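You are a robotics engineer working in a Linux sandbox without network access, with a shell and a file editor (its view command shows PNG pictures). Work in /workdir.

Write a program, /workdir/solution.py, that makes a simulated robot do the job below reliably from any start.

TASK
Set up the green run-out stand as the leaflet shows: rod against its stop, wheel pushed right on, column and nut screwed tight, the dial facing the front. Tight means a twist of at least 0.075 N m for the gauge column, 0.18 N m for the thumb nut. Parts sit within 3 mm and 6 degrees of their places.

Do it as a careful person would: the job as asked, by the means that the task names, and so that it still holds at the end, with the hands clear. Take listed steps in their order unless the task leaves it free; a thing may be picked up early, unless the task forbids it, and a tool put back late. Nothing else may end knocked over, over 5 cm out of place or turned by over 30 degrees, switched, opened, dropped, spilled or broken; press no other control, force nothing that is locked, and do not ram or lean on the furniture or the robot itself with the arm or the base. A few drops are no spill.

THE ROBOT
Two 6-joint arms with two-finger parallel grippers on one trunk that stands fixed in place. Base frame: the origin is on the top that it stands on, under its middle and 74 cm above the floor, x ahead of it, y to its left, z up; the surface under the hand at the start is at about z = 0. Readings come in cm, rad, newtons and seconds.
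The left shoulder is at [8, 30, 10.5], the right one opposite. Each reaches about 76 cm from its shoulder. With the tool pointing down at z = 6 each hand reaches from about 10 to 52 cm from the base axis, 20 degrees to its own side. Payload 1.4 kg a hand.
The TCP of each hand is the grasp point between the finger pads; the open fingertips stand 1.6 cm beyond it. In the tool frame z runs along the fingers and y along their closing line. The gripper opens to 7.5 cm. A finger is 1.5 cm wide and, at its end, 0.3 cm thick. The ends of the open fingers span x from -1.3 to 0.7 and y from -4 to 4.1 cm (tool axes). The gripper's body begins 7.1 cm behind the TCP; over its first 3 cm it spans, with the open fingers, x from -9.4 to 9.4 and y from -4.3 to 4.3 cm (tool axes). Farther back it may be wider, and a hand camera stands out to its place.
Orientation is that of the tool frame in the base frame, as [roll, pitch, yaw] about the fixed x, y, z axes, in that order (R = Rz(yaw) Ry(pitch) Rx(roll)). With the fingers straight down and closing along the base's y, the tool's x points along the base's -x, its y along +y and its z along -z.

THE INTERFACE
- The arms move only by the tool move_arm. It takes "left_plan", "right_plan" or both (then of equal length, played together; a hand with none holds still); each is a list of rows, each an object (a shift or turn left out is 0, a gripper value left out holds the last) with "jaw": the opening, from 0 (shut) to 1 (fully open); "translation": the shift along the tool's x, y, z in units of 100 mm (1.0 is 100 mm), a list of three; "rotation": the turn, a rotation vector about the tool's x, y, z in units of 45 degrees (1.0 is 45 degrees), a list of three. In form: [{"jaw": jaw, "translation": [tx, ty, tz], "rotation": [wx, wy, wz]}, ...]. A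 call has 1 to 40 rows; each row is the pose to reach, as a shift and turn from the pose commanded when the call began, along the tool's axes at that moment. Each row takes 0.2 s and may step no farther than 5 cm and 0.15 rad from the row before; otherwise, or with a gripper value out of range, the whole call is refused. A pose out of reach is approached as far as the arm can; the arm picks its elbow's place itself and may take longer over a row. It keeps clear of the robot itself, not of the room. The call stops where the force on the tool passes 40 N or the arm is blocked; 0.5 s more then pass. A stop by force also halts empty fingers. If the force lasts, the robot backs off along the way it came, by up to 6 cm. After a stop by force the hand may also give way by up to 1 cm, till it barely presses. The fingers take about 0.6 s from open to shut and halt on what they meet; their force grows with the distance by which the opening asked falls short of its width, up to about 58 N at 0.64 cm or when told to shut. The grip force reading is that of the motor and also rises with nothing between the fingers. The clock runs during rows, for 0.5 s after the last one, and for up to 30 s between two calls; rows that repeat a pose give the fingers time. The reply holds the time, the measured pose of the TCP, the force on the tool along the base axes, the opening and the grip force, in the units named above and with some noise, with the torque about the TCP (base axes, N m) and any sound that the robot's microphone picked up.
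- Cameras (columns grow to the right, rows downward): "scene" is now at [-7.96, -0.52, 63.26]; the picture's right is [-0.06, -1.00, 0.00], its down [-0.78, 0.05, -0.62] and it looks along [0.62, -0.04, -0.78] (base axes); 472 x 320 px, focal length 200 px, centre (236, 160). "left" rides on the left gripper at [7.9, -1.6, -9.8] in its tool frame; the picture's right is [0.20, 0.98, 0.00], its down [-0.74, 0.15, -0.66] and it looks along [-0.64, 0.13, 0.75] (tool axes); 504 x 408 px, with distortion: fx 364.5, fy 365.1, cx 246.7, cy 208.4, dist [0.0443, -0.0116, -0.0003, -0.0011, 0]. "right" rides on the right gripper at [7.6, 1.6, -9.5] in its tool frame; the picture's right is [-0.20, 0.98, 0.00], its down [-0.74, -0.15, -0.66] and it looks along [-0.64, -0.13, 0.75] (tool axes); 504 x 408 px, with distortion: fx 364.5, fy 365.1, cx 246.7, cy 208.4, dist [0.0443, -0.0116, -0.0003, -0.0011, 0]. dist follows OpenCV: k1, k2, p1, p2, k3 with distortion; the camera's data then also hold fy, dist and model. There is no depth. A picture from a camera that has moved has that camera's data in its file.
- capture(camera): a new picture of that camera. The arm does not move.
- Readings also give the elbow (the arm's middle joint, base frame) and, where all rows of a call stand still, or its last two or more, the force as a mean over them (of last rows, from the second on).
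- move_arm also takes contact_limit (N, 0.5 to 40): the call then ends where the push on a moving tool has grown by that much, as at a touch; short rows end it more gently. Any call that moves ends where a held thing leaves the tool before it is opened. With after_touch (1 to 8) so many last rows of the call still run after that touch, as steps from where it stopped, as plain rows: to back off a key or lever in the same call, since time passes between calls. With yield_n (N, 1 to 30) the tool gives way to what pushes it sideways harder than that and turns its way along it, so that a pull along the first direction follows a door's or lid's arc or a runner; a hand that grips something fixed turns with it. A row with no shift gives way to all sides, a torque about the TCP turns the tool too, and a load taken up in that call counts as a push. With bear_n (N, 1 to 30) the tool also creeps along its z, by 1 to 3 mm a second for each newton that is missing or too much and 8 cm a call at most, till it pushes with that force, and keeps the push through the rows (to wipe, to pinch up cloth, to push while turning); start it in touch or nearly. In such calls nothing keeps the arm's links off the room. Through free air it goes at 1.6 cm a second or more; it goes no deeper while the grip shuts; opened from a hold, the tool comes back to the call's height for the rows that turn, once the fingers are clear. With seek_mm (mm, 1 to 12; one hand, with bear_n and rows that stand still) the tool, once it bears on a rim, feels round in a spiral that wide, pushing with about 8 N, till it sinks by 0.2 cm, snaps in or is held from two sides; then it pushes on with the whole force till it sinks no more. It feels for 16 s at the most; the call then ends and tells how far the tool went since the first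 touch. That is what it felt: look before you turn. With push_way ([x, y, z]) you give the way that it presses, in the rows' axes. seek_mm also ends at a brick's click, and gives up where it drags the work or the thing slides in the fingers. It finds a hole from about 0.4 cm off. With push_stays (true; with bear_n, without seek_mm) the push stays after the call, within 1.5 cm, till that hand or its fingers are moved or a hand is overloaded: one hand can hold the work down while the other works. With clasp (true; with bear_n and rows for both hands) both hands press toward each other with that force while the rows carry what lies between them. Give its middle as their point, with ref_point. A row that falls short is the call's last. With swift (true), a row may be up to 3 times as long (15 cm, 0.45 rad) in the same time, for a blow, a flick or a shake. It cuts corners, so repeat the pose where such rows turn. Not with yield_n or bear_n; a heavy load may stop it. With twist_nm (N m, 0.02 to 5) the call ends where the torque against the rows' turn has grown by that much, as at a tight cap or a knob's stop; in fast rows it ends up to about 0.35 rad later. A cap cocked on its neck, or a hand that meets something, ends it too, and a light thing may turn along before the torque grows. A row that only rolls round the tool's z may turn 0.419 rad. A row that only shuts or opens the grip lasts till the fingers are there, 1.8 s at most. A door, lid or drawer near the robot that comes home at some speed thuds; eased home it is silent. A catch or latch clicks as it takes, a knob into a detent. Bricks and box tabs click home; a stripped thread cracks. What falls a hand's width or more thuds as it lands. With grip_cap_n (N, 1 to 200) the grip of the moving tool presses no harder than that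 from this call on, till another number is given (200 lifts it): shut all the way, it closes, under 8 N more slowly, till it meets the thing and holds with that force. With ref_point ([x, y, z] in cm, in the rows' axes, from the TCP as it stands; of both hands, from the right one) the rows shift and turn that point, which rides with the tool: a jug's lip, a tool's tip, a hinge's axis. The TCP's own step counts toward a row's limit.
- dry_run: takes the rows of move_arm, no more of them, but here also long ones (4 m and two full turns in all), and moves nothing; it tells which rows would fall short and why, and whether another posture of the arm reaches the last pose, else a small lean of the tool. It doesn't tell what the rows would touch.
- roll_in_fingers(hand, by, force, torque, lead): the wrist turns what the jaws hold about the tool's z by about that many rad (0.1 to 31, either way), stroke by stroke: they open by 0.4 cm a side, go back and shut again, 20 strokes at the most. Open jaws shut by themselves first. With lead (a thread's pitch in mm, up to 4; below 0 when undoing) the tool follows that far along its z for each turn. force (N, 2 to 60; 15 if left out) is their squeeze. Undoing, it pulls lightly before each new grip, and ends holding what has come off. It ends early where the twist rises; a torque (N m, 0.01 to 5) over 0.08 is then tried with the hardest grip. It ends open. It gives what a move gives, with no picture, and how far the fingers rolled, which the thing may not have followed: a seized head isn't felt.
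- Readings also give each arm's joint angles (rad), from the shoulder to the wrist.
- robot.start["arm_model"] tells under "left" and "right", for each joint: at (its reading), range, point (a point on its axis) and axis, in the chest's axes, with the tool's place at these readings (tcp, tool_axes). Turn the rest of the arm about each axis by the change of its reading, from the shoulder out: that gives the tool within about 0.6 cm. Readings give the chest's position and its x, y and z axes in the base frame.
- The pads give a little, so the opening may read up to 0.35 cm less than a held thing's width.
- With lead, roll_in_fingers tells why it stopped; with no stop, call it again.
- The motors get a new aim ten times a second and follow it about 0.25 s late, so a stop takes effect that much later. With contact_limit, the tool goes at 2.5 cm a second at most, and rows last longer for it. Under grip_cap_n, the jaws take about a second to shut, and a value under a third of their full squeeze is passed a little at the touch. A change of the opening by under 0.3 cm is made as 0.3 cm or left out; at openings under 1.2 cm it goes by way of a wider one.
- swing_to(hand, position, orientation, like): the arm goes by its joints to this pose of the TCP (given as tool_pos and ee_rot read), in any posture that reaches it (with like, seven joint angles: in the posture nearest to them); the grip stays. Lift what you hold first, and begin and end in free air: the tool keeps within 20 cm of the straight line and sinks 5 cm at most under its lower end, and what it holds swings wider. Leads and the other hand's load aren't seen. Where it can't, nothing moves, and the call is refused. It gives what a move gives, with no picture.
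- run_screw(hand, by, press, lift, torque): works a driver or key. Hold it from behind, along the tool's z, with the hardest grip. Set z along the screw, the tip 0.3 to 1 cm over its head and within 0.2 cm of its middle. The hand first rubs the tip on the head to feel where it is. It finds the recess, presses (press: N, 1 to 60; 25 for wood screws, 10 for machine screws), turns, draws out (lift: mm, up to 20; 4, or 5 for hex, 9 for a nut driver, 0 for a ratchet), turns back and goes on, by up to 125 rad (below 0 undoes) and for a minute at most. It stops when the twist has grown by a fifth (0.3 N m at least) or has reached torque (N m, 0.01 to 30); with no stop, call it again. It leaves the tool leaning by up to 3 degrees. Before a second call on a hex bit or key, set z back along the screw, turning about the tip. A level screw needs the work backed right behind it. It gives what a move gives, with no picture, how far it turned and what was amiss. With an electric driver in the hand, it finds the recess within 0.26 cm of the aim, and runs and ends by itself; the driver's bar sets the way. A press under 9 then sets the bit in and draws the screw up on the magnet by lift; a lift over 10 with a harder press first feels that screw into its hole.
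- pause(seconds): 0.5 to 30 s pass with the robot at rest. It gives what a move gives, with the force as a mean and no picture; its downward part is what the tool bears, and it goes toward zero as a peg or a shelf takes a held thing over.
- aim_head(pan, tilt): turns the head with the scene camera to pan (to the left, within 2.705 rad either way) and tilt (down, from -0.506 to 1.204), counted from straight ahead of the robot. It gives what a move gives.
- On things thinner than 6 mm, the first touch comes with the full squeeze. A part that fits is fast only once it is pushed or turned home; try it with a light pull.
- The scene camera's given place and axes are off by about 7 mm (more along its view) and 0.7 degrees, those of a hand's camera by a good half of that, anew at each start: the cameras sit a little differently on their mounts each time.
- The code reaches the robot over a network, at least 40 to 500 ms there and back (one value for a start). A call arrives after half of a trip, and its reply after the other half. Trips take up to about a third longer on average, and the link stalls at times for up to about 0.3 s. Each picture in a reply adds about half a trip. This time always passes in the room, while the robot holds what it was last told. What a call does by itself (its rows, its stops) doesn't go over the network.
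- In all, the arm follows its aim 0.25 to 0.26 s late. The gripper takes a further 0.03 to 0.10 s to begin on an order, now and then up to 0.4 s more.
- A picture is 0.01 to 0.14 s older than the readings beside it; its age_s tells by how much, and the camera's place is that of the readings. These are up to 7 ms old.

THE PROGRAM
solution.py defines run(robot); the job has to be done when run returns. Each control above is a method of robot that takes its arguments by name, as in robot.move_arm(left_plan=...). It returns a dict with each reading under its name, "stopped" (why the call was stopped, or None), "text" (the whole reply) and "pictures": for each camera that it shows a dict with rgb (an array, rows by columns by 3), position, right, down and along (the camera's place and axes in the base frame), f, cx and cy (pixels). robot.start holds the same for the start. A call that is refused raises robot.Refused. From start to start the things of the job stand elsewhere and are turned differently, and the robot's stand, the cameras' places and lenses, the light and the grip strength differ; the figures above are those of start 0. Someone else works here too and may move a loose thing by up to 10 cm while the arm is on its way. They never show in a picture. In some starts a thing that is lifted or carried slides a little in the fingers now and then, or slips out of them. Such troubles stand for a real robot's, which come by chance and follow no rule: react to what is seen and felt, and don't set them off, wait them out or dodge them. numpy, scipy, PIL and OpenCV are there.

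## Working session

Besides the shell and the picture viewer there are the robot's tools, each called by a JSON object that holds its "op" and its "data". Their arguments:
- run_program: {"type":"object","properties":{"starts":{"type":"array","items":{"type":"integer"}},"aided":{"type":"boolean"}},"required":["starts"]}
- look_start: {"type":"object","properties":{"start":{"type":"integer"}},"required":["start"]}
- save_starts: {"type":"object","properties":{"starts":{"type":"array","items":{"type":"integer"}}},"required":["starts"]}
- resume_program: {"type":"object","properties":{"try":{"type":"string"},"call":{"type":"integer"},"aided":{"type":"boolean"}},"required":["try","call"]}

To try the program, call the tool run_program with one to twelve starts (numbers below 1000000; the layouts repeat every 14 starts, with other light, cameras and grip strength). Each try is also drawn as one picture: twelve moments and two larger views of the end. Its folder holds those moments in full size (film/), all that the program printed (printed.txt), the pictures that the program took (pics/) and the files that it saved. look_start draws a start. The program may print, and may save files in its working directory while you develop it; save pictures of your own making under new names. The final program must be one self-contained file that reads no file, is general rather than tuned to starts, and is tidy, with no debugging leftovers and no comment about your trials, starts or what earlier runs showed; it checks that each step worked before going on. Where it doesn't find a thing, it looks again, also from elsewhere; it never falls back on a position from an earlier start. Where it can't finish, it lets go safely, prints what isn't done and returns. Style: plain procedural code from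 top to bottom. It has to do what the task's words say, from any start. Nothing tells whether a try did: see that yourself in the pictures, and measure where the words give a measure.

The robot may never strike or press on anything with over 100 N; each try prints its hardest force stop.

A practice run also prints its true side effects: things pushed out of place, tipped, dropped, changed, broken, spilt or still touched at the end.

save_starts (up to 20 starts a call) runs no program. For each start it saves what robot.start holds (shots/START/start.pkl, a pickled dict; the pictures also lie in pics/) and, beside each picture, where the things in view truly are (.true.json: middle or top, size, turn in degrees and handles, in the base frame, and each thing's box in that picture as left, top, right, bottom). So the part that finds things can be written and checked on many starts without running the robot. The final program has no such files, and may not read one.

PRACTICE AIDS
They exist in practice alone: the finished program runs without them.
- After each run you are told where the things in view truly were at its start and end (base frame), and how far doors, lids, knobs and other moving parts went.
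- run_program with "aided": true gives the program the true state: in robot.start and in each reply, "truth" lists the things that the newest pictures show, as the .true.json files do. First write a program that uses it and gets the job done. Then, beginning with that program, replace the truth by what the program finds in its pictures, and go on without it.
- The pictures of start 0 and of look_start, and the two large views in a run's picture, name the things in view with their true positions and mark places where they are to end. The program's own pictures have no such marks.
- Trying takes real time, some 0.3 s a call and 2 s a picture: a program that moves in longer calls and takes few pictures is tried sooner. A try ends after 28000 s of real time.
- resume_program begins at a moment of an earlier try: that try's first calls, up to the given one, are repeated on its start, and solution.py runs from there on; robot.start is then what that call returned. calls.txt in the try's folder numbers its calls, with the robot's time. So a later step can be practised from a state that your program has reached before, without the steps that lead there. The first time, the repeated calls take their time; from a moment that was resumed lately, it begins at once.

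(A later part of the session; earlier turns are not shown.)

```bash
cd /workdir; cat src/s2*.py src/s3*.py
```

```text
# ---------------------------------------------------------------- shapes
# A shape holds points on its edges with their directions, cones whose outlines
# depend on the viewpoint, and convex solids that hide things and are in the way.

def shape(points=(), directions=(), faces=np.zeros(6), cones=(), solids=(), pose=SAME):
    points = apply(pose, np.reshape(points, (-1, 3)))
    planes, bounds = [], []
    for corners in (apply(pose, solid) for solid in solids):
        sides = ConvexHull(corners).equations
        sides = sides[np.unique(sides.round(4) + 0, axis=0, return_index=True)[1]]
        planes.append(np.resize(sides, (20, 4)))
        middle = (corners.min(0) + corners.max(0)) / 2
        bounds.append([*middle, length(corners - middle).max()])
    cones = [[*apply(pose, z0 * Z), *apply(pose, z1 * Z), r0, r1] for r0, z0, r1, z1 in cones]
    return {"points": points, "directions": np.reshape(directions, (-1, 3)) @ pose[:3, :3].T,
            "faces": np.tile(faces, (len(points), 1)), "cones": np.reshape(cones, (-1, 8)),
            "planes": np.reshape(planes, (-1, 20, 4)), "bounds": np.reshape(bounds, (-1, 4))}


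def join(*shapes):
    return {key: np.concatenate([each[key] for each in shapes]) for key in shapes[0]}


def solids(form, pose=SAME):
    """The solids of a shape that stands at a pose."""
    return {"planes": form["planes"] @ inv(pose),
            "bounds": np.c_[apply(pose, form["bounds"][:, :3]), form["bounds"][:, 3]]}


def line(start, end, step=0.3, faces=np.zeros(6)):
    """A straight edge. Given the normals of its two faces, it counts only as an outline."""
    way = np.subtract(end, start)
    count = max(1, int(round(length(way), 1) / step + 0.01))
    return shape(start + np.outer((np.arange(count) + 0.5) / count, way), np.tile(unit(way), (count, 1)), faces)


def circle(radius, z, count):
    return apply(turn(Z, around(count)), (radius, 0, z))


def ring(radius, z, pose=SAME):
    count = int(np.clip(round(radius, 1) * 20 + 0.1, 12, 48))
    return shape(circle(radius, z, count), np.cross(Z, circle(1, 0, count)), pose=pose)


def lathe(profile, pose=SAME, smooth=()):
    """A turned body from (radius, z) pairs; those listed as smooth show no ring."""
    cones = [(*a, *b) for a, b in zip(profile, profile[1:]) if abs(a[1] - b[1]) > 1e-6]
    bodies = [np.r_[circle(0.98 * r0, z0, 16), circle(0.98 * r1, z1, 16)] for r0, z0, r1, z1 in cones]
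    rings = [ring(radius, z, pose) for i, (radius, z) in enumerate(profile) if i not in smooth]
    return join(shape(cones=cones, solids=bodies, pose=pose), *rings)


def prism(outline, z0, z1, pose=SAME, step=0.3, pieces=(slice(None),)):
    """An outline drawn out along z; pieces name the corners of its convex parts."""
    low, high = (apply(pose, [(*corner, z) for corner in outline]) for z in (z0, z1))
    pairs = [*zip(low, np.roll(low, 1, 0)), *zip(high, np.roll(high, 1, 0)), *zip(low, high)]
    return join(shape(solids=[np.r_[low[i], high[i]] for i in pieces]), *[line(a, b, step) for a, b in pairs])


def box(x0, x1, y0, y1, z0, z1, pose=SAME, step=0.3):
    return prism([(x0, y0), (x1, y0), (x1, y1), (x0, y1)], z0, z1, pose, step)


def slab(x, half_x, half_y, height, chamfer):
    """A plate on the table with chamfered edges."""
    edges, corners = [], []
    for out, far, wide in ((X, half_x, half_y), (-X, half_x, half_y), (Y, half_y, half_x), (-Y, half_y, half_x)):
        along = np.cross(Z, out) * (wide - chamfer)
        for reach, z, faces in ((far - chamfer, height, np.r_[Z, out + Z]), (far, height - chamfer, np.r_[out + Z, out]),
                                (far, chamfer, np.r_[out, out - Z])):
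            middle = x * X + reach * out + z * Z
            edges.append(line(middle - along, middle + along, 0.6, faces))
            corners += [middle - along, middle + along]
    return join(shape(solids=[corners]), *edges)


def edges(form, eye):
    """Edge points and directions of a shape seen from eye (in the shape's frame), outlines included."""
    points, directions = [form["points"]], [form["directions"]]
    for cone in form["cones"]:
        low, high, (r0, r1) = cone[:3], cone[3:6], cone[6:]
        height, axis = length(high - low), unit(high - low)
        level = (eye - low) @ axis
        out = eye - low - level * axis
        near = np.clip((r0 + (r1 - r0) * level / height) / max(length(out), 1e-6), -1, 1)
        count = max(1, int(round(height, 1) / 0.25 + 0.01))
        for side in (1, -1):
            radial = near * unit(out) + side * np.sqrt(1 - near ** 2) * np.cross(axis, unit(out))
            start, end = low + r0 * radial, high + r1 * radial
            points.append(start + np.outer((np.arange(count) + 0.5) / count, end - start))
            directions.append(np.tile(unit(end - start), (count, 1)))
    return np.concatenate(points), np.concatenate(directions)


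def hidden(bodies, eye, points, slack=0.1):
    """Which points lie behind more than a sliver of any solid."""
    ways, far = unit(points - eye), length(points - eye)
    centres, radii = bodies["bounds"][:, :3] - eye, bodies["bounds"][:, 3]
    along = ways @ centres.T
    ray, body = np.nonzero(((centres ** 2).sum(1) - along ** 2 < radii ** 2) & (along - radii < far[:, None]))
    outside = (bodies["planes"] @ np.r_[eye, 1])[body]
    rate = np.einsum("nkj,nj->nk", bodies["planes"][body, :, :3], ways[ray])
    cross = -outside / np.where(np.abs(rate) < 1e-7, 1e-7, rate)
    enter = np.where(rate <= -1e-7, cross, 0).max(1, initial=0)
    leave = np.where(rate > -1e-7, cross, 1e9).min(1, initial=1e9)
    result = np.zeros(len(points), bool)
    result[ray[np.minimum(leave, far[ray]) - enter > slack]] = True
    return result


def gaps(bodies, points, radii, most=3.0):
    """For each ball, the distance to the nearest solid, counted up to most."""
    flat, sizes = points.reshape(-1, 3), np.broadcast_to(radii, points.shape[:-1]).ravel()
    result, squares = np.full(len(flat), most), (flat ** 2).sum(1)
    low, high = flat.min(0) - sizes.max() - most, flat.max(0) + sizes.max() + most
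    for planes, (*centre, radius) in zip(bodies["planes"], bodies["bounds"]):
        if length(np.clip(centre, low, high) - centre) < radius:
            near = np.nonzero(squares - 2 * flat @ centre + np.dot(centre, centre) < (sizes + radius + most) ** 2)[0]
            distance = (planes[:, :3] @ flat[near].T + planes[:, 3:]).max(0) - sizes[near]
            result[near] = np.minimum(result[near], distance)
    return result.reshape(points.shape[:-1])


# ---------------------------------------------------------------- the robot's body

OPEN, NARROW = 7.5, 0.6
# Sections of a finger: z, from x, to x, thickness.
FINGER = np.array([(1.6, -0.45, 0.59, 0.28), (0.16, -1.75, 0.6, 0.53), (-1.2, -2.97, 0.61, 0.76),
                   (-3.3, -5, 0.63, 1.65), (-5.2, -9.4, 0.7, 2.4), (-7.1, -9.4, 0.95, 2.4)])
FINGER_SOLID = shape(solids=[[(x, y, z) for z, x0, x1, thick in FINGER[i:i + 2] for x in (x0 - 0.1, x1 + 0.05)
                              for y in (-0.03, thick + 0.08)] for i in range(5)])
MIRROR = frame(np.diag([1.0, -1, 1]))
BALL_SIDES = unit(ConvexHull([np.roll((0, a, b * 1.618), k) for a in (1, -1) for b in (1, -1)
                              for k in range(3)]).equations[:, :3])
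# Balls (x, y, z, radius) in the frames of the links; the last ones, in the left tool's frame.
LINK_BALLS = {0: [(0, 0, -8, 3.8), (1, 0, -1, 5)],
              1: [(0, 0, z, 4.3) for z in (5, 10.5, 16, 21.5)],
              2: [(0, 0, 0, 5.2)] + [(-6, 0, z, 3.8) for z in (2, 7, 12, 16.5, 21, 24.5)],
              3: [(-2, 0, 3.7, 3.8), (-3, 0, 7.4, 3.8), (1, 0, 7.4, 3.8)],
              6: [(-4.4, 0, -12.5, 3.5), (0.5, 0, -11.5, 1.6), (3, -0.6, -12, 1.4), (5.5, -1.2, -12, 1.4)]
              + [(x, y, -9, 2.1) for x in (-7.5, -4.4, -1.2) for y in (-3.9, -1.3, 1.3, 3.9)]
              + [(x, y, z, 1.55) for x, z in ((9.4, -10), (7.8, -11.4)) for y in (-2.8, -0.7)]}
SHOULDER_BALLS, CAMERA_BALLS = 6, 4


def section_balls(z):
    x0, x1, thick = (np.interp(-z, -FINGER[:, 0], FINGER[:, i]) for i in (1, 2, 3))
    count = int((x1 - x0 - thick) / max(0.55, 0.75 * thick)) + 2
    return [(x, side * thick / 2, z, thick / 2) for x in np.linspace(x0 + thick / 2, x1 - thick / 2, count) for side in (1, -1)]


FINGER_BALLS = np.concatenate([section_balls(z) for z in (1.45, 0.95, 0.35, -0.35, -1.2, -2.1, -3.1, -4.2, -5.8)])


def finger_balls(opening):
    """Centres, in the tool's frame, of the balls that make up the fingers, for one opening or many."""
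    return FINGER_BALLS[:, :3] + np.multiply.outer(opening, np.outer(np.sign(FINGER_BALLS[:, 1]), Y / 2))


def arm_balls(hand, q):
    """Centres and radii of the balls that make up an arm, without its fingers."""
    arm = ARM[hand]
    links = [arm["base"] @ link for link in chain(hand, true_joints(hand, q))]
    links[6] = links[6] @ arm["tip"] @ (SAME if hand == "left" else MIRROR)
    centres = [apply(links[i], np.array(balls)[:, :3]) for i, balls in LINK_BALLS.items()]
    return np.concatenate(centres, -2), np.concatenate([np.array(balls)[:, 3] for balls in LINK_BALLS.values()])


def ball_solids(centres, radii):
    offsets = -centres @ BALL_SIDES.T - radii[:, None]
    return {"planes": np.dstack([np.broadcast_to(BALL_SIDES, (len(radii), 20, 3)), offsets]),
            "bounds": np.c_[centres, 1.26 * radii]}


def finger_solids(pose, opening):
    return join(*[solids(FINGER_SOLID, pose @ flip @ at(0, opening / 2)) for flip in (SAME, MIRROR)])


# ---------------------------------------------------------------- the things

PLATE = 2.2
DOWEL = [(0.29, PLATE), (0.29, PLATE + 0.8), (0.17, PLATE + 0.92)]
STAND_OUTLINE = join(slab(4, 9, 16.5, PLATE, 0.2),
                     *[line((3.4 * a, 10 * b, PLATE), (3.4 * b, -10 * a, PLATE), 0.4) for a in (1, -1) for b in (1, -1)])
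STAND = join(STAND_OUTLINE,
             *[lathe(DOWEL, at(x, y), (1,)) for x in (-1.7, 1.7) for y in (-7, 7)],
             lathe([(1.02, PLATE), (1.02, PLATE + 1.53)], at(0, 13.35), (0,)),
             lathe([(0.36, PLATE), (0.36, PLATE + 1.12), (0.26, PLATE + 1.22)], at(7, 0), (1,)),
             lathe([(0.29, PLATE), (0.29, PLATE + 8.9), (0.17, PLATE + 9.1)], at(11.6, 0), (1,)),
             *[join(ring(0.73, 2.25, at(x, y)), shape(solids=[np.r_[circle(0.6, PLATE, 6), circle(0.6, 2.8, 6)]], pose=at(x, y)))
               for x in (-3.9, 11.9) for y in (-15.4, 15.4)])
MAST = lathe([(5.8, 0), (5.8, 5), (4.2, 9), (4.2, 60)])
ARM_PLATE = box(-4, 4, -10.5, 10.5, 0, 0.3)
BEHIND_STAND = box(16, 45, -45, 45, 0, 28)  # kept clear until the leaflet has been found
UPRIGHT = turn(X, np.pi / 2)  # stands a drawing in x and y up into x and z
FLIP = turn(X, np.pi)


def vee(half, height, mouth, apex, thick, pose=SAME, foot=0.0):
    corners = [(half, foot), (half, height), (mouth, height), (0, apex), (-mouth, height), (-half, height), (-half, foot)]
    return prism(corners, -thick / 2, thick / 2, pose @ UPRIGHT, pieces=([0, 1, 2, 3, 6], [0, 3, 4, 5, 6]))


def frame_lines(y0, y1, v0, v1):
    """A rectangle on the leaflet's sloping face."""
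    corners = apply(turn(Y, 0.524), [(0, y0, v0), (0, y1, v0), (0, y1, v1), (0, y0, v1)])
    return join(*[line(corners[i - 1], corners[i], 0.8) for i in range(4)])


def kind(form, colour, middle, skin, rests, step=0.3, twins=(), wobble=0.03, sure=0.5):
    """What is known of a kind of thing.

    Its colour is strongest at middle. The skin lists a colour, points that have it and the way they face.
    Rests are the ways it can lie, step is how finely it is searched for, twins are poses that look alike,
    wobble is how far it may lean, and sure is the likeness that leaves no doubt.
    """
    points = np.concatenate([edges(form, 100 * eye)[0] for eye in np.eye(3) + 0.01])
    hull = points[np.unique((points / 0.5).round(), axis=0, return_index=True)[1]]
    rests = [at(0, 0, -apply(rest, points)[:, 2].min()) @ rest for rest in rests]
    return {"form": form, "hull": hull, "colour": colour, "middle": np.array(middle, float), "skin": skin,
            "rests": rests, "step": step, "twins": twins, "wobble": wobble, "sure": sure}


FACE = turn(Y, -np.pi / 2)  # from the dial's frame to one whose z leaves its face
VEE = kind(vee(2.8, 4.6, 1.8, 2.8, 2.6), "blue", (0, 0, 2),
           [("blue", grid([-2, -1, 1, 2], [-0.7, 0.7], [0.8, 2.4]), 0 * Z)],
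           [SAME, UPRIGHT, turn(Y, np.pi / 2), FLIP])
KIND = {
    "stand": {"form": STAND},
    "unknown": {"form": BEHIND_STAND},
    "leaflet": kind(join(shape(solids=[[(x, y, z) for x, z in ((0.2, 0), (15.4, 26.3), (19.3, 0)) for y in (-21, 21)]]),
                         frame_lines(-21, 21, 0.3, 30.3), frame_lines(-19.7, -10.5, 2.2, 7.2),
                         frame_lines(-10.1, 10.1, 1.05, 27.3), frame_lines(-20.2, 20.2, 9.75, 18.55)),
                    "green", (2.35, -15.1, 4.07), [("green", apply(turn(Y, 0.524), grid([0], [-11.5, -13, -17, -18.5], [5.5, 6.5])), 0 * Z)],
                    [SAME], step=0.6, wobble=0.005),
    "cradle": kind(join(slab(0, 6, 10, 1, 0.2), vee(2.4, 3.3, 1.9, 1.4, 2.4, at(-3.2, -4), 1),
                        *[vee(1.03, 3.15, 0.85, 2.3, 1.2, at(3.5, y), 1) for y in (-7, 7)]),
                   "pale", (0, 0, 1), [("pale", grid([-4, 0], [0, 4, 8], [1]), 0 * Z)], [SAME], step=0.7,
                   twins=[turn(Z, np.pi)], wobble=0.005, sure=0.32),
    "board": kind(join(slab(0, 6.5, 4, 1, 0.2), lathe([(1.05, 1), (1.05, 2.6)], at(-4, 0)), ring(0.6, 2.6, at(-4, 0)),
                       lathe([(0.95, 1), (0.95, 5.6)], at(3.5, 0)), ring(0.45, 5.6, at(3.5, 0))),
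                  "pale", (0, 0, 1), [("pale", grid([-5, 0, 5], [-2.7, 2.7], [1]), 0 * Z)], [SAME], step=0.5,
                  twins=[turn(Z, np.pi)], wobble=0.005),
    "vee": VEE,
    "second vee": VEE,
    "stop": kind(lathe([(0.49, 0), (0.49, 1.5), (0.79, 1.5), (0.79, 4.9), (0.63, 5.1)]), "red", (0, 0, 3.3),
                 [("red", grid([0], [0], [2, 2.6, 3.2, 3.8, 4.4]), 0 * Z)], [SAME, FLIP, UPRIGHT]),
    "rod": kind(lathe([(0.6, 0), (0.6, 21.5), (0.4, 21.5), (0.4, 23.8), (0.2, 24)], smooth=(3,)), "black", (0, 0, 22.8),
                [("black", grid([0], [0], [22, 22.5, 23, 23.5]), 0 * Z)], [UPRIGHT], step=0.4, twins=[at(0, 0, 24) @ FLIP], wobble=0.005),
    "wheel": kind(join(lathe([(2, -0.9), (2, 0.9)]), *[ring(radius, z) for radius in (0.52, 0.9) for z in (-0.9, 0.9)]),
                  "black", (0, 0, 0), [("black", circle(1.5, 0, 10), 0 * Z)], [UPRIGHT, SAME]),
    "column": kind(join(lathe([(1.3, 0), (1.3, 2.03), (0.6, 2.03), (0.6, 8.05), (0.38, 8.2), (0.38, 10.1)]), ring(0.4, 0)),
                   "clutter", (0, 0, 1.5), [], [SAME, turn(X, 1.68)], step=0.35, sure=0.42),
    "sleeve": kind(join(lathe([(1.28, 0), (1.28, 5)]), ring(0.63, 0), ring(0.63, 5)), "yellow", (0, 0, 2.5),
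                   [("yellow", np.r_[circle(0.9, 1, 5), circle(0.9, 4, 5)], 0 * Z)], [SAME, UPRIGHT]),
    "arm": kind(join(box(-8.1, 6, -1.1, 1.1, 0, 1.4, step=0.45), *[ring(radius, z, at(x, 0)) for z in (0, 1.4)
                                                          for x, radius in ((-7, 0.42), (0, 0.63), (4.6, 0.34))]),
                "orange", (-1.05, 0, 0.7), [("orange", grid([-7.8, -5, -3, 2, 3.5, 5.5], [-0.6, 0.6], [0.7]), 0 * Z)],
                [SAME, UPRIGHT], step=0.4, twins=[at(-2.1, 0) @ turn(Z, np.pi)], wobble=0.012),
    "nut": kind(join(lathe([(1.4, 0), (1.4, 1.6)]), ring(0.43, 0), ring(0.43, 1.6)), "yellow", (0, 0, 0.8),
                [("yellow", circle(0.95, 0.8, 8), 0 * Z)], [SAME, UPRIGHT]),
    "dial": kind(join(lathe([(2.43, -1), (2.6, -0.83), (2.6, 0.88)], FACE), ring(2.66, 1.02, FACE), lathe([(0.28, 2.6), (0.28, 3.4)], smooth=(0,)),
                      lathe([(0.15, -7.6), (0.15, -5.9), (0.39, -5.7), (0.39, -3), (0.7, -3), (0.7, -2.55)], smooth=(0, 1))),
                 "black", (0, 0, 0), [("black", apply(FACE, circle(1.5, -1, 8)), X), ("not black", apply(FACE, circle(1.5, 1, 8)), -X)],
                 [FACE, inv(FACE), UPRIGHT], twins=np.r_[turn(X, around(48)), turn(X, around(48)) @ turn(Z, np.pi)], wobble=0.3),
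}
FIXTURES = ("leaflet", "cradle", "board")
HOMES = {"rod": ("cradle", at(3.5, 12, 3.2) @ UPRIGHT), "wheel": ("cradle", at(-3.2, -4, 4.2) @ UPRIGHT)}
WHERE = {}  # the last known pose of every thing
```

```bash
cd /workdir; cat src/s4*.py src/s5*.py
```

```text
# ---------------------------------------------------------------- pictures

RECENT = []  # the few shots whose filtered images are kept


def filtered(shot, key):
    """A shot's colour gradients (in units of its grain), edge directions or hue, saturation and value."""
    images = shot["images"]
    if not images:
        RECENT.append(images)
        if len(RECENT) > 7:
            RECENT.pop(0).clear()
    if key not in images:
        if key == "gradient":
            smooth = cv2.GaussianBlur(shot["rgb"].astype(np.float32), (0, 0), 0.7)
            gx, gy = cv2.Scharr(smooth, -1, 1, 0, scale=1 / 32), cv2.Scharr(smooth, -1, 0, 1, scale=1 / 32)
            grain = max(float(np.median(length(gx[::4, ::4]))), 0.6)
            images[key] = gx / grain, gy / grain
        elif key == "hsv":
            smooth = cv2.GaussianBlur(shot["rgb"].astype(np.float32) / 255, (0, 0), 0.9)
            images[key] = cv2.split(cv2.cvtColor(smooth, cv2.COLOR_RGB2HSV))
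        elif key == 0:
            gx, gy = filtered(shot, "gradient")
            xx, yy, xy = (np.einsum("ijk,ijk->ij", a, b) for a, b in ((gx, gx), (gy, gy), (gx, gy)))
            images[key] = np.dstack([xx - yy, 2 * xy]) / (xx + yy + 16)[..., None]
        else:
            images[key] = cv2.GaussianBlur(filtered(shot, 0), (0, 0), key)
    return images[key]


HUES = {"green": (125, 180, 0.27), "blue": (208, 255, 0.48), "red": (335, 8, 0.45), "orange": (8, 33, 0.45),
        "yellow": (34, 64, 0.4)}


def coloured(shot, colour):
    """An image that is 1 where the shot has that colour. Black and pale are measured against the table."""
    kept = shot.setdefault("colours", {})
    if colour not in kept:
        hue, saturation, value = filtered(shot, "hsv")
        blueness = saturation * np.cos(np.radians(hue - 215))
        grey = ((saturation < 0.35) & (value > 0.6 * np.percentile(value[::4, ::4], 85)))[:260]
        bright, blue = (np.median(image[:260][grey]) if grey.any() else 0 for image in (value, blueness))
        masks = {name: ((hue - low) % 360 < (high - low) % 360) & (saturation > least) & (value > 0.08)
                 for name, (low, high, least) in HUES.items()}
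        masks["black"] = (value < 0.55 * bright) & (saturation < 0.4)
        masks["not black"] = ~masks["black"]
        masks["pale"] = (value > 0.9 * bright) & (saturation < 0.3) & (value / max(bright, 0.1) + 3 * (blue - blueness) > 1.2)
        strong = filtered(shot, 0) * (length(filtered(shot, 0)) > 0.45)[..., None]
        masks["clutter"] = cv2.GaussianBlur(length(strong), (0, 0), 6) - length(cv2.GaussianBlur(strong, (0, 0), 6)) > 0.08
        kept.update({name: np.packbits(mask, 1) for name, mask in masks.items()})
    return np.unpackbits(kept[colour], 1).astype(np.float32)


def project(shot, points):
    """Pixels of points given in the camera's frame."""
    depth = np.maximum(points[..., 2], 0.5)
    x, y = points[..., 0] / depth, points[..., 1] / depth
    k1, k2, p1, p2 = map(float, shot["dist"][:4])
    r2 = np.minimum(x * x + y * y, 2)
    radial = 1 + r2 * (k1 + k2 * r2)
    return np.stack([shot["f"] * (x * radial + 2 * p1 * x * y + p2 * (r2 + 2 * x * x)) + shot["cx"],
                     shot["fy"] * (y * radial + p1 * (r2 + 2 * y * y) + 2 * p2 * x * y) + shot["cy"]], -1)


def framed(shot, points):
    """Whether points given in the camera's frame fall inside the picture."""
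    pixels = project(shot, points)
    return (points[..., 2] > 2) & (pixels > 3).all(-1) & (pixels < np.array(shot["rgb"].shape[1::-1]) - 4).all(-1)


def sample(image, pixels):
    pixels = pixels.astype(np.float32)
    return cv2.remap(image, pixels[..., 0], pixels[..., 1], cv2.INTER_LINEAR, borderMode=cv2.BORDER_REPLICATE)


def furniture(without=()):
    """The solids of everything known but the arms."""
    feet = [ARM[hand]["base"] for hand in SIDE]
    middle = (feet[0] @ at(-6, -30) + feet[1] @ at(-6, 30)) / 2
    return join(solids(MAST, at(*middle[:2, 3])), *[solids(ARM_PLATE, pose) for pose in feet],
                *[solids(KIND[name]["form"], pose) for name, pose in WHERE.items() if name not in without])


def screens(shot, without=()):
    """The solids that may hide things in a shot."""
    bodies = [furniture(without)]
    for hand, (q, opening) in shot["arms"].items():
        centres, radii = arm_balls(hand, q)
        pose = tool_at(hand, q)
        if hand == shot["hand"]:
            exact = shot["camera"] @ inv(ARM[hand]["mount"])
            centres, radii = apply(exact @ inv(pose), centres[:-CAMERA_BALLS]), radii[:-CAMERA_BALLS]
            pose = exact
        bodies += [ball_solids(centres, radii), finger_solids(pose, opening)]
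    return join(*bodies)


def in_sight(shot, points, bodies):
    """Whether a shot shows these points of the room."""
    seen = framed(shot, apply(inv(shot["camera"]), points))
    seen[seen] = ~hidden(bodies, shot["camera"][:3, 3], points[seen])
    return seen


def outline(shot, form, pose, bodies=None):
    """The edge points that show of a shape at a pose in the camera's frame, their pixels and normals."""
    eye = inv(pose)[:3, 3]
    points, directions = edges(form, eye)
    local = apply(pose, points)
    pixels = project(shot, local)
    along = project(shot, apply(pose, points + 0.01 * directions)) - pixels
    seen = framed(shot, local) & (length(along) > 0.002 * shot["f"] / np.maximum(local[:, 2], 1))
    ways = form["points"] - eye
    seen[:len(ways)] &= (ways * form["faces"][:, :3]).sum(1) * (ways * form["faces"][:, 3:]).sum(1) <= 0
    seen[seen] = ~hidden(form, eye, points[seen])
    if bodies is not None:
        seen[seen] = ~hidden(bodies, shot["camera"][:3, 3], apply(shot["camera"], local[seen]))
    return points[seen], pixels[seen], unit(along[seen])[:, ::-1] * (-1, 1)


def nearest_edges(shot, pixels, normals, reach):
    """How far along its normal the likeliest edge lies from each pixel, and how strong it is."""
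    steps = np.arange(-reach - 1, reach + 1.1, 0.5)
    across = pixels[:, None] + steps[:, None] * normals[:, None]
    along = (normals[:, ::-1] * (1, -1))[:, None]
    gx, gy = (sum(sample(image, across + k * along) for k in (-1.5, 0, 1.5)) / 3 for image in filtered(shot, "gradient"))
    nx, ny = normals[:, None, :1], normals[:, None, 1:]
    power = np.maximum(length(gx * nx + gy * ny) - length(gx * ny - gy * nx), 0)
    inner = power[:, 1:-1]
    score = ((inner >= power[:, :-2]) & (inner > power[:, 2:]) & (inner > 2)) * np.sqrt(inner)
    score = score * np.exp(-(steps[1:-1] / reach) ** 2)
    row, best = np.arange(len(pixels)), score.argmax(1)
    before, peak, after = (power[row, best + k] for k in range(3))
    offset = steps[best + 1] + 0.25 * (before - after) / np.minimum(before - 2 * peak + after, -1e-6)
    return offset, np.where(score[row, best] > 0, peak, 0)


def fit(terms, spread, reaches, x=None):
    """Adjust x, expected within spread of zero, till shapes lie on the edges of shots.

    A term is (shot, shape, function from x to the shape's pose in the camera, solids in the way).
    Gives x, its information matrix and, for each term, the edge points that fit and that should show.
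    """
    prior = np.diag(1 / np.square(spread))
    x = np.zeros(len(prior)) if x is None else x
    for reach in reaches:
        rows, misses, trust, counts = [np.zeros((0, len(x)))], [[]], [[]], []
        for shot, form, place, bodies in terms:
            points, pixels, normals = outline(shot, form, place(x), bodies)
            counts.append(len(points))
            if len(points):
                offset, strength = nearest_edges(shot, pixels, normals, reach)
                moved = project(shot, apply(np.array([place(x + step) for step in 1e-4 * np.eye(len(x))]), points))
                rows.append(((moved - pixels) * normals).sum(2).T / 1e-4)
                misses.append(np.where(strength > 0, -offset, 99))
                trust.append(np.minimum(strength / 8, 1))
        rows, misses, trust = (np.concatenate(each) for each in (rows, misses, trust))
        step = 0 * x
        for share in (2, 3, 4, 4, 5):
            weight = trust / (1 + ((misses + rows @ step) / max(reach / share, 0.5)) ** 2) ** 2 / max(reach / 3, 1) ** 2
            information = rows.T @ (rows * weight[:, None])
            step = -np.linalg.solve(information + prior, rows.T @ (weight * misses) + prior @ x)
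        x = x + step
    good = [each.sum() for each in np.split(np.abs(misses + rows @ step) < 1, np.cumsum(counts)[:-1])]
    return x, information, np.array(good), np.array(counts)


def agreement(shot, form, poses, bodies=None, blur=0):
    """How well a shape's edges match a shot at each of many poses in the camera's frame, all close to the first."""
    points, _, normals = outline(shot, form, poses[0], bodies)
    count = len(points)
    if count < 8:
        return np.zeros(len(poses)), 0
    points, normals = points[::count // 110 + 1], normals[::count // 110 + 1]
    found = sample(filtered(shot, blur), project(shot, apply(poses.astype(np.float32), points.astype(np.float32))))
    wanted = np.c_[normals[:, 0] ** 2 - normals[:, 1] ** 2, 2 * normals[:, 0] * normals[:, 1]]
    return found.reshape(len(poses), -1) @ wanted.ravel().astype(np.float32) / len(points), count
# ---------------------------------------------------------------- moving and looking

LINK = {}  # the robot
STIFFNESS = np.array([80, 80, 80, 15, 10, 10])  # of the joints, in N m per rad


def read_pose(reply, hand):
    return frame(Rotation.from_euler("xyz", reply[hand + "_ee_rot"]).as_matrix(), reply[hand + "_tool_pos"])


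def read_camera(picture):
    axes = np.array([picture["right"], picture["down"], picture["along"]]).T
    return frame(Rotation.from_matrix(axes).as_matrix(), picture["position"])


def take_in(reply):
    for hand, arm in ARM.items():
        arm.update(q=solve(hand, inv(foot(hand)) @ read_pose(reply, hand)), opening=reply[hand + "_grip_width"],
                   force=np.array(reply[hand + "_ft_force"]), torque=np.array(reply[hand + "_torque"]))
        if arm["holds"]:
            WHERE[arm["holds"]] = tool(hand) @ arm["grip"]


def snap(hand):
    """A new shot from the camera of a hand at rest."""
    picture = LINK["robot"].capture(camera=hand)["pictures"][hand]
    shot = {key: picture[key] for key in ("rgb", "f", "cx", "cy")}
    shot.update(fy=picture.get("fy", picture["f"]), dist=picture.get("dist", np.zeros(5)), hand=hand, images={},
                arms={name: (arm["q"], arm["opening"]) for name, arm in ARM.items()},
                camera=tool(hand) @ ARM[hand]["mount"])
    ARM[hand]["shot"] = shot
    DEV.shot(shot)  #dev
    return shot


def drive(hand, path, jaw=None, pressing=False, **options):
    """Play joint angles as rows. Unless pressing, the next move starts from where the arm has got to."""
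    arm = ARM[hand]
    for first in range(0, len(path), 40):
        part = np.array(path[first:first + 40])
        steps = untwist(inv(chain(hand, arm["aim"])[-1]) @ chain(hand, part)[-1])
        rows = [{"translation": (step[:3] / 10).tolist(), "rotation": (step[3:] / (np.pi / 4)).tolist()} for step in steps]
        if jaw is not None:
            rows = [dict(row, jaw=float(np.clip(jaw / OPEN, 0, 1))) for row in rows]
        reply = LINK["robot"].move_arm(**{hand + "_plan": rows}, **options)
        take_in(reply)
        DEV.moved(hand, part, reply)  #dev
        arm["aim"] = part[-1]
        if reply["stopped"] or "out of reach" in reply["text"]:
            arm["aim"] = arm["q"]
            return reply
    if not pressing:
        arm["aim"] = arm["q"]
    return reply


def glide(hand, pose, step=1.5, rest=1, **options):
    """Move the tool in a straight line."""
    start = tool_at(hand, ARM[hand]["aim"])
    way = untwist(inv(start) @ pose)
    path = list(joints_for(hand, between(start, pose, int(max(length(way[:3]) / step, length(way[3:]) / 0.1)) + 1)))
    return drive(hand, path + path[-1:] * rest, **options)


def settle(hand, pose, within=0.03, **options):
    """Move the tool to a pose in free air and take out what the soft joints leave."""
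    for _ in range(4):
        reply = glide(hand, pose, **options)
        miss = untwist(inv(pose) @ tool(hand))
        if reply["stopped"] or (length(miss[:3]) < within and length(miss[3:]) < within / 6):
            break
    return reply


def strain(hand, q, point, force):
    """How far beyond q the soft joints have to aim for the tool to push at a point with a force."""
    local = apply(inv(tool_at(hand, q)), point)
    return (apply(tool_at(hand, q + 1e-4 * np.eye(6)), local) - point) @ force * 100 / STIFFNESS


def set_jaw(hand, opening, **options):
    return drive(hand, [ARM[hand]["aim"]] * 4, jaw=opening, pressing=True, **options)


def body_balls(hand, q, opening, load):
    """Centres and radii of the balls of an arm at many joint angles, with its fingers and its load."""
    centres, radii = arm_balls(hand, q)
    poses = tool_at(hand, q)
    return (np.concatenate([centres, apply(poses, finger_balls(opening)), apply(poses, load)], 1),
            np.r_[radii + 0.5, FINGER_BALLS[:, 3], np.zeros(len(load))])


def spacing(points, sizes, centres, radii):
    """For each of many sets of balls, the least gap to some other balls."""
    squares = (points ** 2).sum(2)[..., None] - 2 * points @ centres.T + (centres ** 2).sum(1)
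    return (np.sqrt(np.maximum(squares, 0)) - sizes[:, None] - radii).min((1, 2))


def clearance(hand, q, opening, bodies, load=np.zeros((0, 3)), shun=True):
    """The room left round an arm at joint angles q, with points of a load in the tool's frame.

    With shun, the other arm counts as it stands now and wherever it is booked to go.
    """
    centres, radii = body_balls(hand, np.atleast_2d(q), opening, load)
    points, sizes, beyond = centres[:, SHOULDER_BALLS:], radii[SHOULDER_BALLS:], SHOULDER_BALLS + len(LINK_BALLS[2])
    room = np.minimum(gaps(bodies, points, sizes), points[..., 2] - sizes).min(1)
    for ball in range(SHOULDER_BALLS):
        room = np.minimum(room, (length(centres[:, beyond:] - centres[:, ball, None]) - radii[beyond:]).min(1) - radii[ball] + 0.5)
    other = ARM[OTHER[hand]]
    for posture in [other["q"], *other["booked"]][:None if shun else 1]:
        centres, radii = body_balls(OTHER[hand], posture[None], other["opening"], load_of(OTHER[hand])[::4])
        margins = np.where(np.arange(len(radii)) < len(LINK_BALLS[0]), 0, 2.5 if shun else -99)
        room = np.minimum(room, spacing(points, sizes, centres[0], radii + margins))
    return room


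def load_of(hand):
    name = ARM[hand]["holds"]
    return apply(ARM[hand]["grip"], KIND[name]["hull"]) if name else np.zeros((0, 3))


def joint_path(hand, stops, step):
    """Joint angles through some stops, so close that the tool moves by less than step between them."""
    path = []
    for start, end in zip(stops, stops[1:]):
        poses = chain(hand, np.linspace(start, end, 9))[-1]
        moves = untwist(inv(poses[:-1]) @ poses[1:])
        count = int(max(8 * length(moves[:, :3]).max(), 240 * length(moves[:, 3:]).max(), 30 * abs(end - start).max()) / step) + 1
        path += list(np.linspace(start, end, count + 1)[1:])


def route(hand, goal):
    """Stops on a free way to some joint angles; it keeps high, as loose things may have been moved."""
    arm = ARM[hand]
    start, opening, load, bodies = arm["q"], arm["opening"], load_of(hand), furniture((arm["holds"],))
    ends = clearance(hand, [start, goal], opening, bodies, load)
    lowest = np.r_[load, [(0, 0, 1.6), (-9.4, 0, -6.5), (10, 0, -8.5)]]

    def cost(stops):
        path = np.concatenate([np.linspace(a, b, 7) for a, b in zip(stops, stops[1:])])
        poses = tool_at(hand, path)
        low = np.maximum(11.5 - apply(poses, lowest)[..., 2].min(1), 0)
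        return (length(np.diff(path, axis=0)) + 0.02 * length(np.diff(poses[:, :2, 3], axis=0)) * low[1:]).sum()

    def is_free(stops):
        path = joint_path(hand, stops, 2.0)
        away = np.minimum(*[length(path - end) * 5 + min(room, 1) - 0.15 for end, room in zip((start, goal), ends)])
        return (leeway(hand, path).min() > min(leeway(hand, start), 0) - 0.01
                and (clearance(hand, path, opening, bodies, load) > np.minimum(away, 1.5)).all())

    def raised(q):
        lifts = [(0, -a, -b, 0, 0, 0) for a, b in ((0.15, 0), (0.3, 0), (0.1, 0.25), (0.3, 0.3))]
        return [[]] + [[np.clip(q + lift, LOW + 0.1, HIGH - 0.1)] for lift in lifts]

    ways = [[start, *a, *b, goal] for a in raised(start) for b in raised(goal)]
    for attempt in range(4):
        for stops in sorted(ways, key=cost):
            if is_free(stops):
                return stops
        ways = []
        for _ in range(30):
            share = np.sort(RANDOM.uniform(0, 1, (1 + attempt, 1)), 0)
            via = start + share * (goal - start) + RANDOM.normal((0, -0.3, -0.1, 0, 0, 0), 0.35, (1 + attempt, 6))
            ways.append([start, *raised(start)[RANDOM.integers(3)], *np.clip(via, LOW + 0.12, HIGH - 0.12),
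                         *raised(goal)[RANDOM.integers(3)], goal])
    return None


def travel(hand, goal, jaw=None):
    """Take an arm to some joint angles by a free way; whether there was one."""
    stops = route(hand, goal)
    if stops is None:
        DEV.say("no route", hand, goal)  #dev
        return False
    path = list(joint_path(hand, [ARM[hand]["aim"]] + stops[1:], 3.2 if ARM[hand]["holds"] else 4.0))
    before = ([ARM[hand]["aim"]] + path)[-2]
    reply = drive(hand, path[:-1] + [before + share * (goal - before) for share in (0.6, 0.9, 1, 1)], jaw=jaw)
    if reply["stopped"]:
        raise Trouble(f"the {hand} arm was stopped on its way: {reply['stopped']}")
    return True


def park(hand):
    """Draw an arm back to its own side, high above the table."""
    for swing in (0.0, -0.4, -0.8, -1.3, 0.4):
        goal = np.array([swing, -0.35, 1.45, 1.3, np.pi / 2, 0])
        room = clearance(hand, goal, ARM[hand]["opening"], furniture((ARM[hand]["holds"],)), load_of(hand))[0]
        if room > 2 and (length(goal - ARM[hand]["q"]) < 0.1 or travel(hand, goal)):
            return


def viewpoints(hand, targets, near, far, steep, lowest, opening=NARROW, most=60):
    """Random joint angles, in reach and clear of things, from which the camera faces one of some targets.

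    The target shows just past the fingertips, under a slope whose sine is at least steep.
    """
    count, targets = 12000, np.atleast_2d(targets)
    targets = targets[RANDOM.integers(len(targets), size=count)]
    way = targets - ARM[hand]["foot"][:3, 3]
    swing, lean, pitch, spin = RANDOM.uniform((-1.2, -1.1, -0.7, -np.pi), (1.2, 1.1, 1.2, np.pi), (count, 4)).T
    poses = turn(Z, np.arctan2(way[:, 1], way[:, 0]) + swing) @ turn(X, lean) @ turn(Y, -pitch) @ DOWN @ turn(Z, spin)
    spot = apply(ARM[hand]["mount"], RANDOM.uniform(near, far, (count, 1)) * unit(np.array([0, -0.27, 1])))
    poses[:, :3, 3] = targets - (poses[:, :3, :3] @ spot[..., None])[..., 0]
    slope = unit((poses @ ARM[hand]["mount"])[:, :3, 3] - targets)[:, 2]
    q = joints_for(hand, poses[(slope > steep) & (poses[:, 2, 3] > lowest)])
    q, free = q[leeway(hand, q) > 0.06], []
    for first in range(0, len(q), 150):
        if len(free) < most:
            free += list(q[first:first + 150][clearance(hand, q[first:first + 150], opening, furniture()) > 2])
    return np.reshape(free[:most], (-1, 6))


def pretend(hand, q, shot, opening=None):
    """What a shot like this one would cover if it were taken at other joint angles."""
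    arms = {name: (arm["q"], arm["opening"]) for name, arm in ARM.items()}
    arms[hand] = q, ARM[hand]["opening"] if opening is None else opening
    return dict(shot, hand=hand, arms=arms, camera=tool_at(hand, q) @ ARM[hand]["mount"])
```

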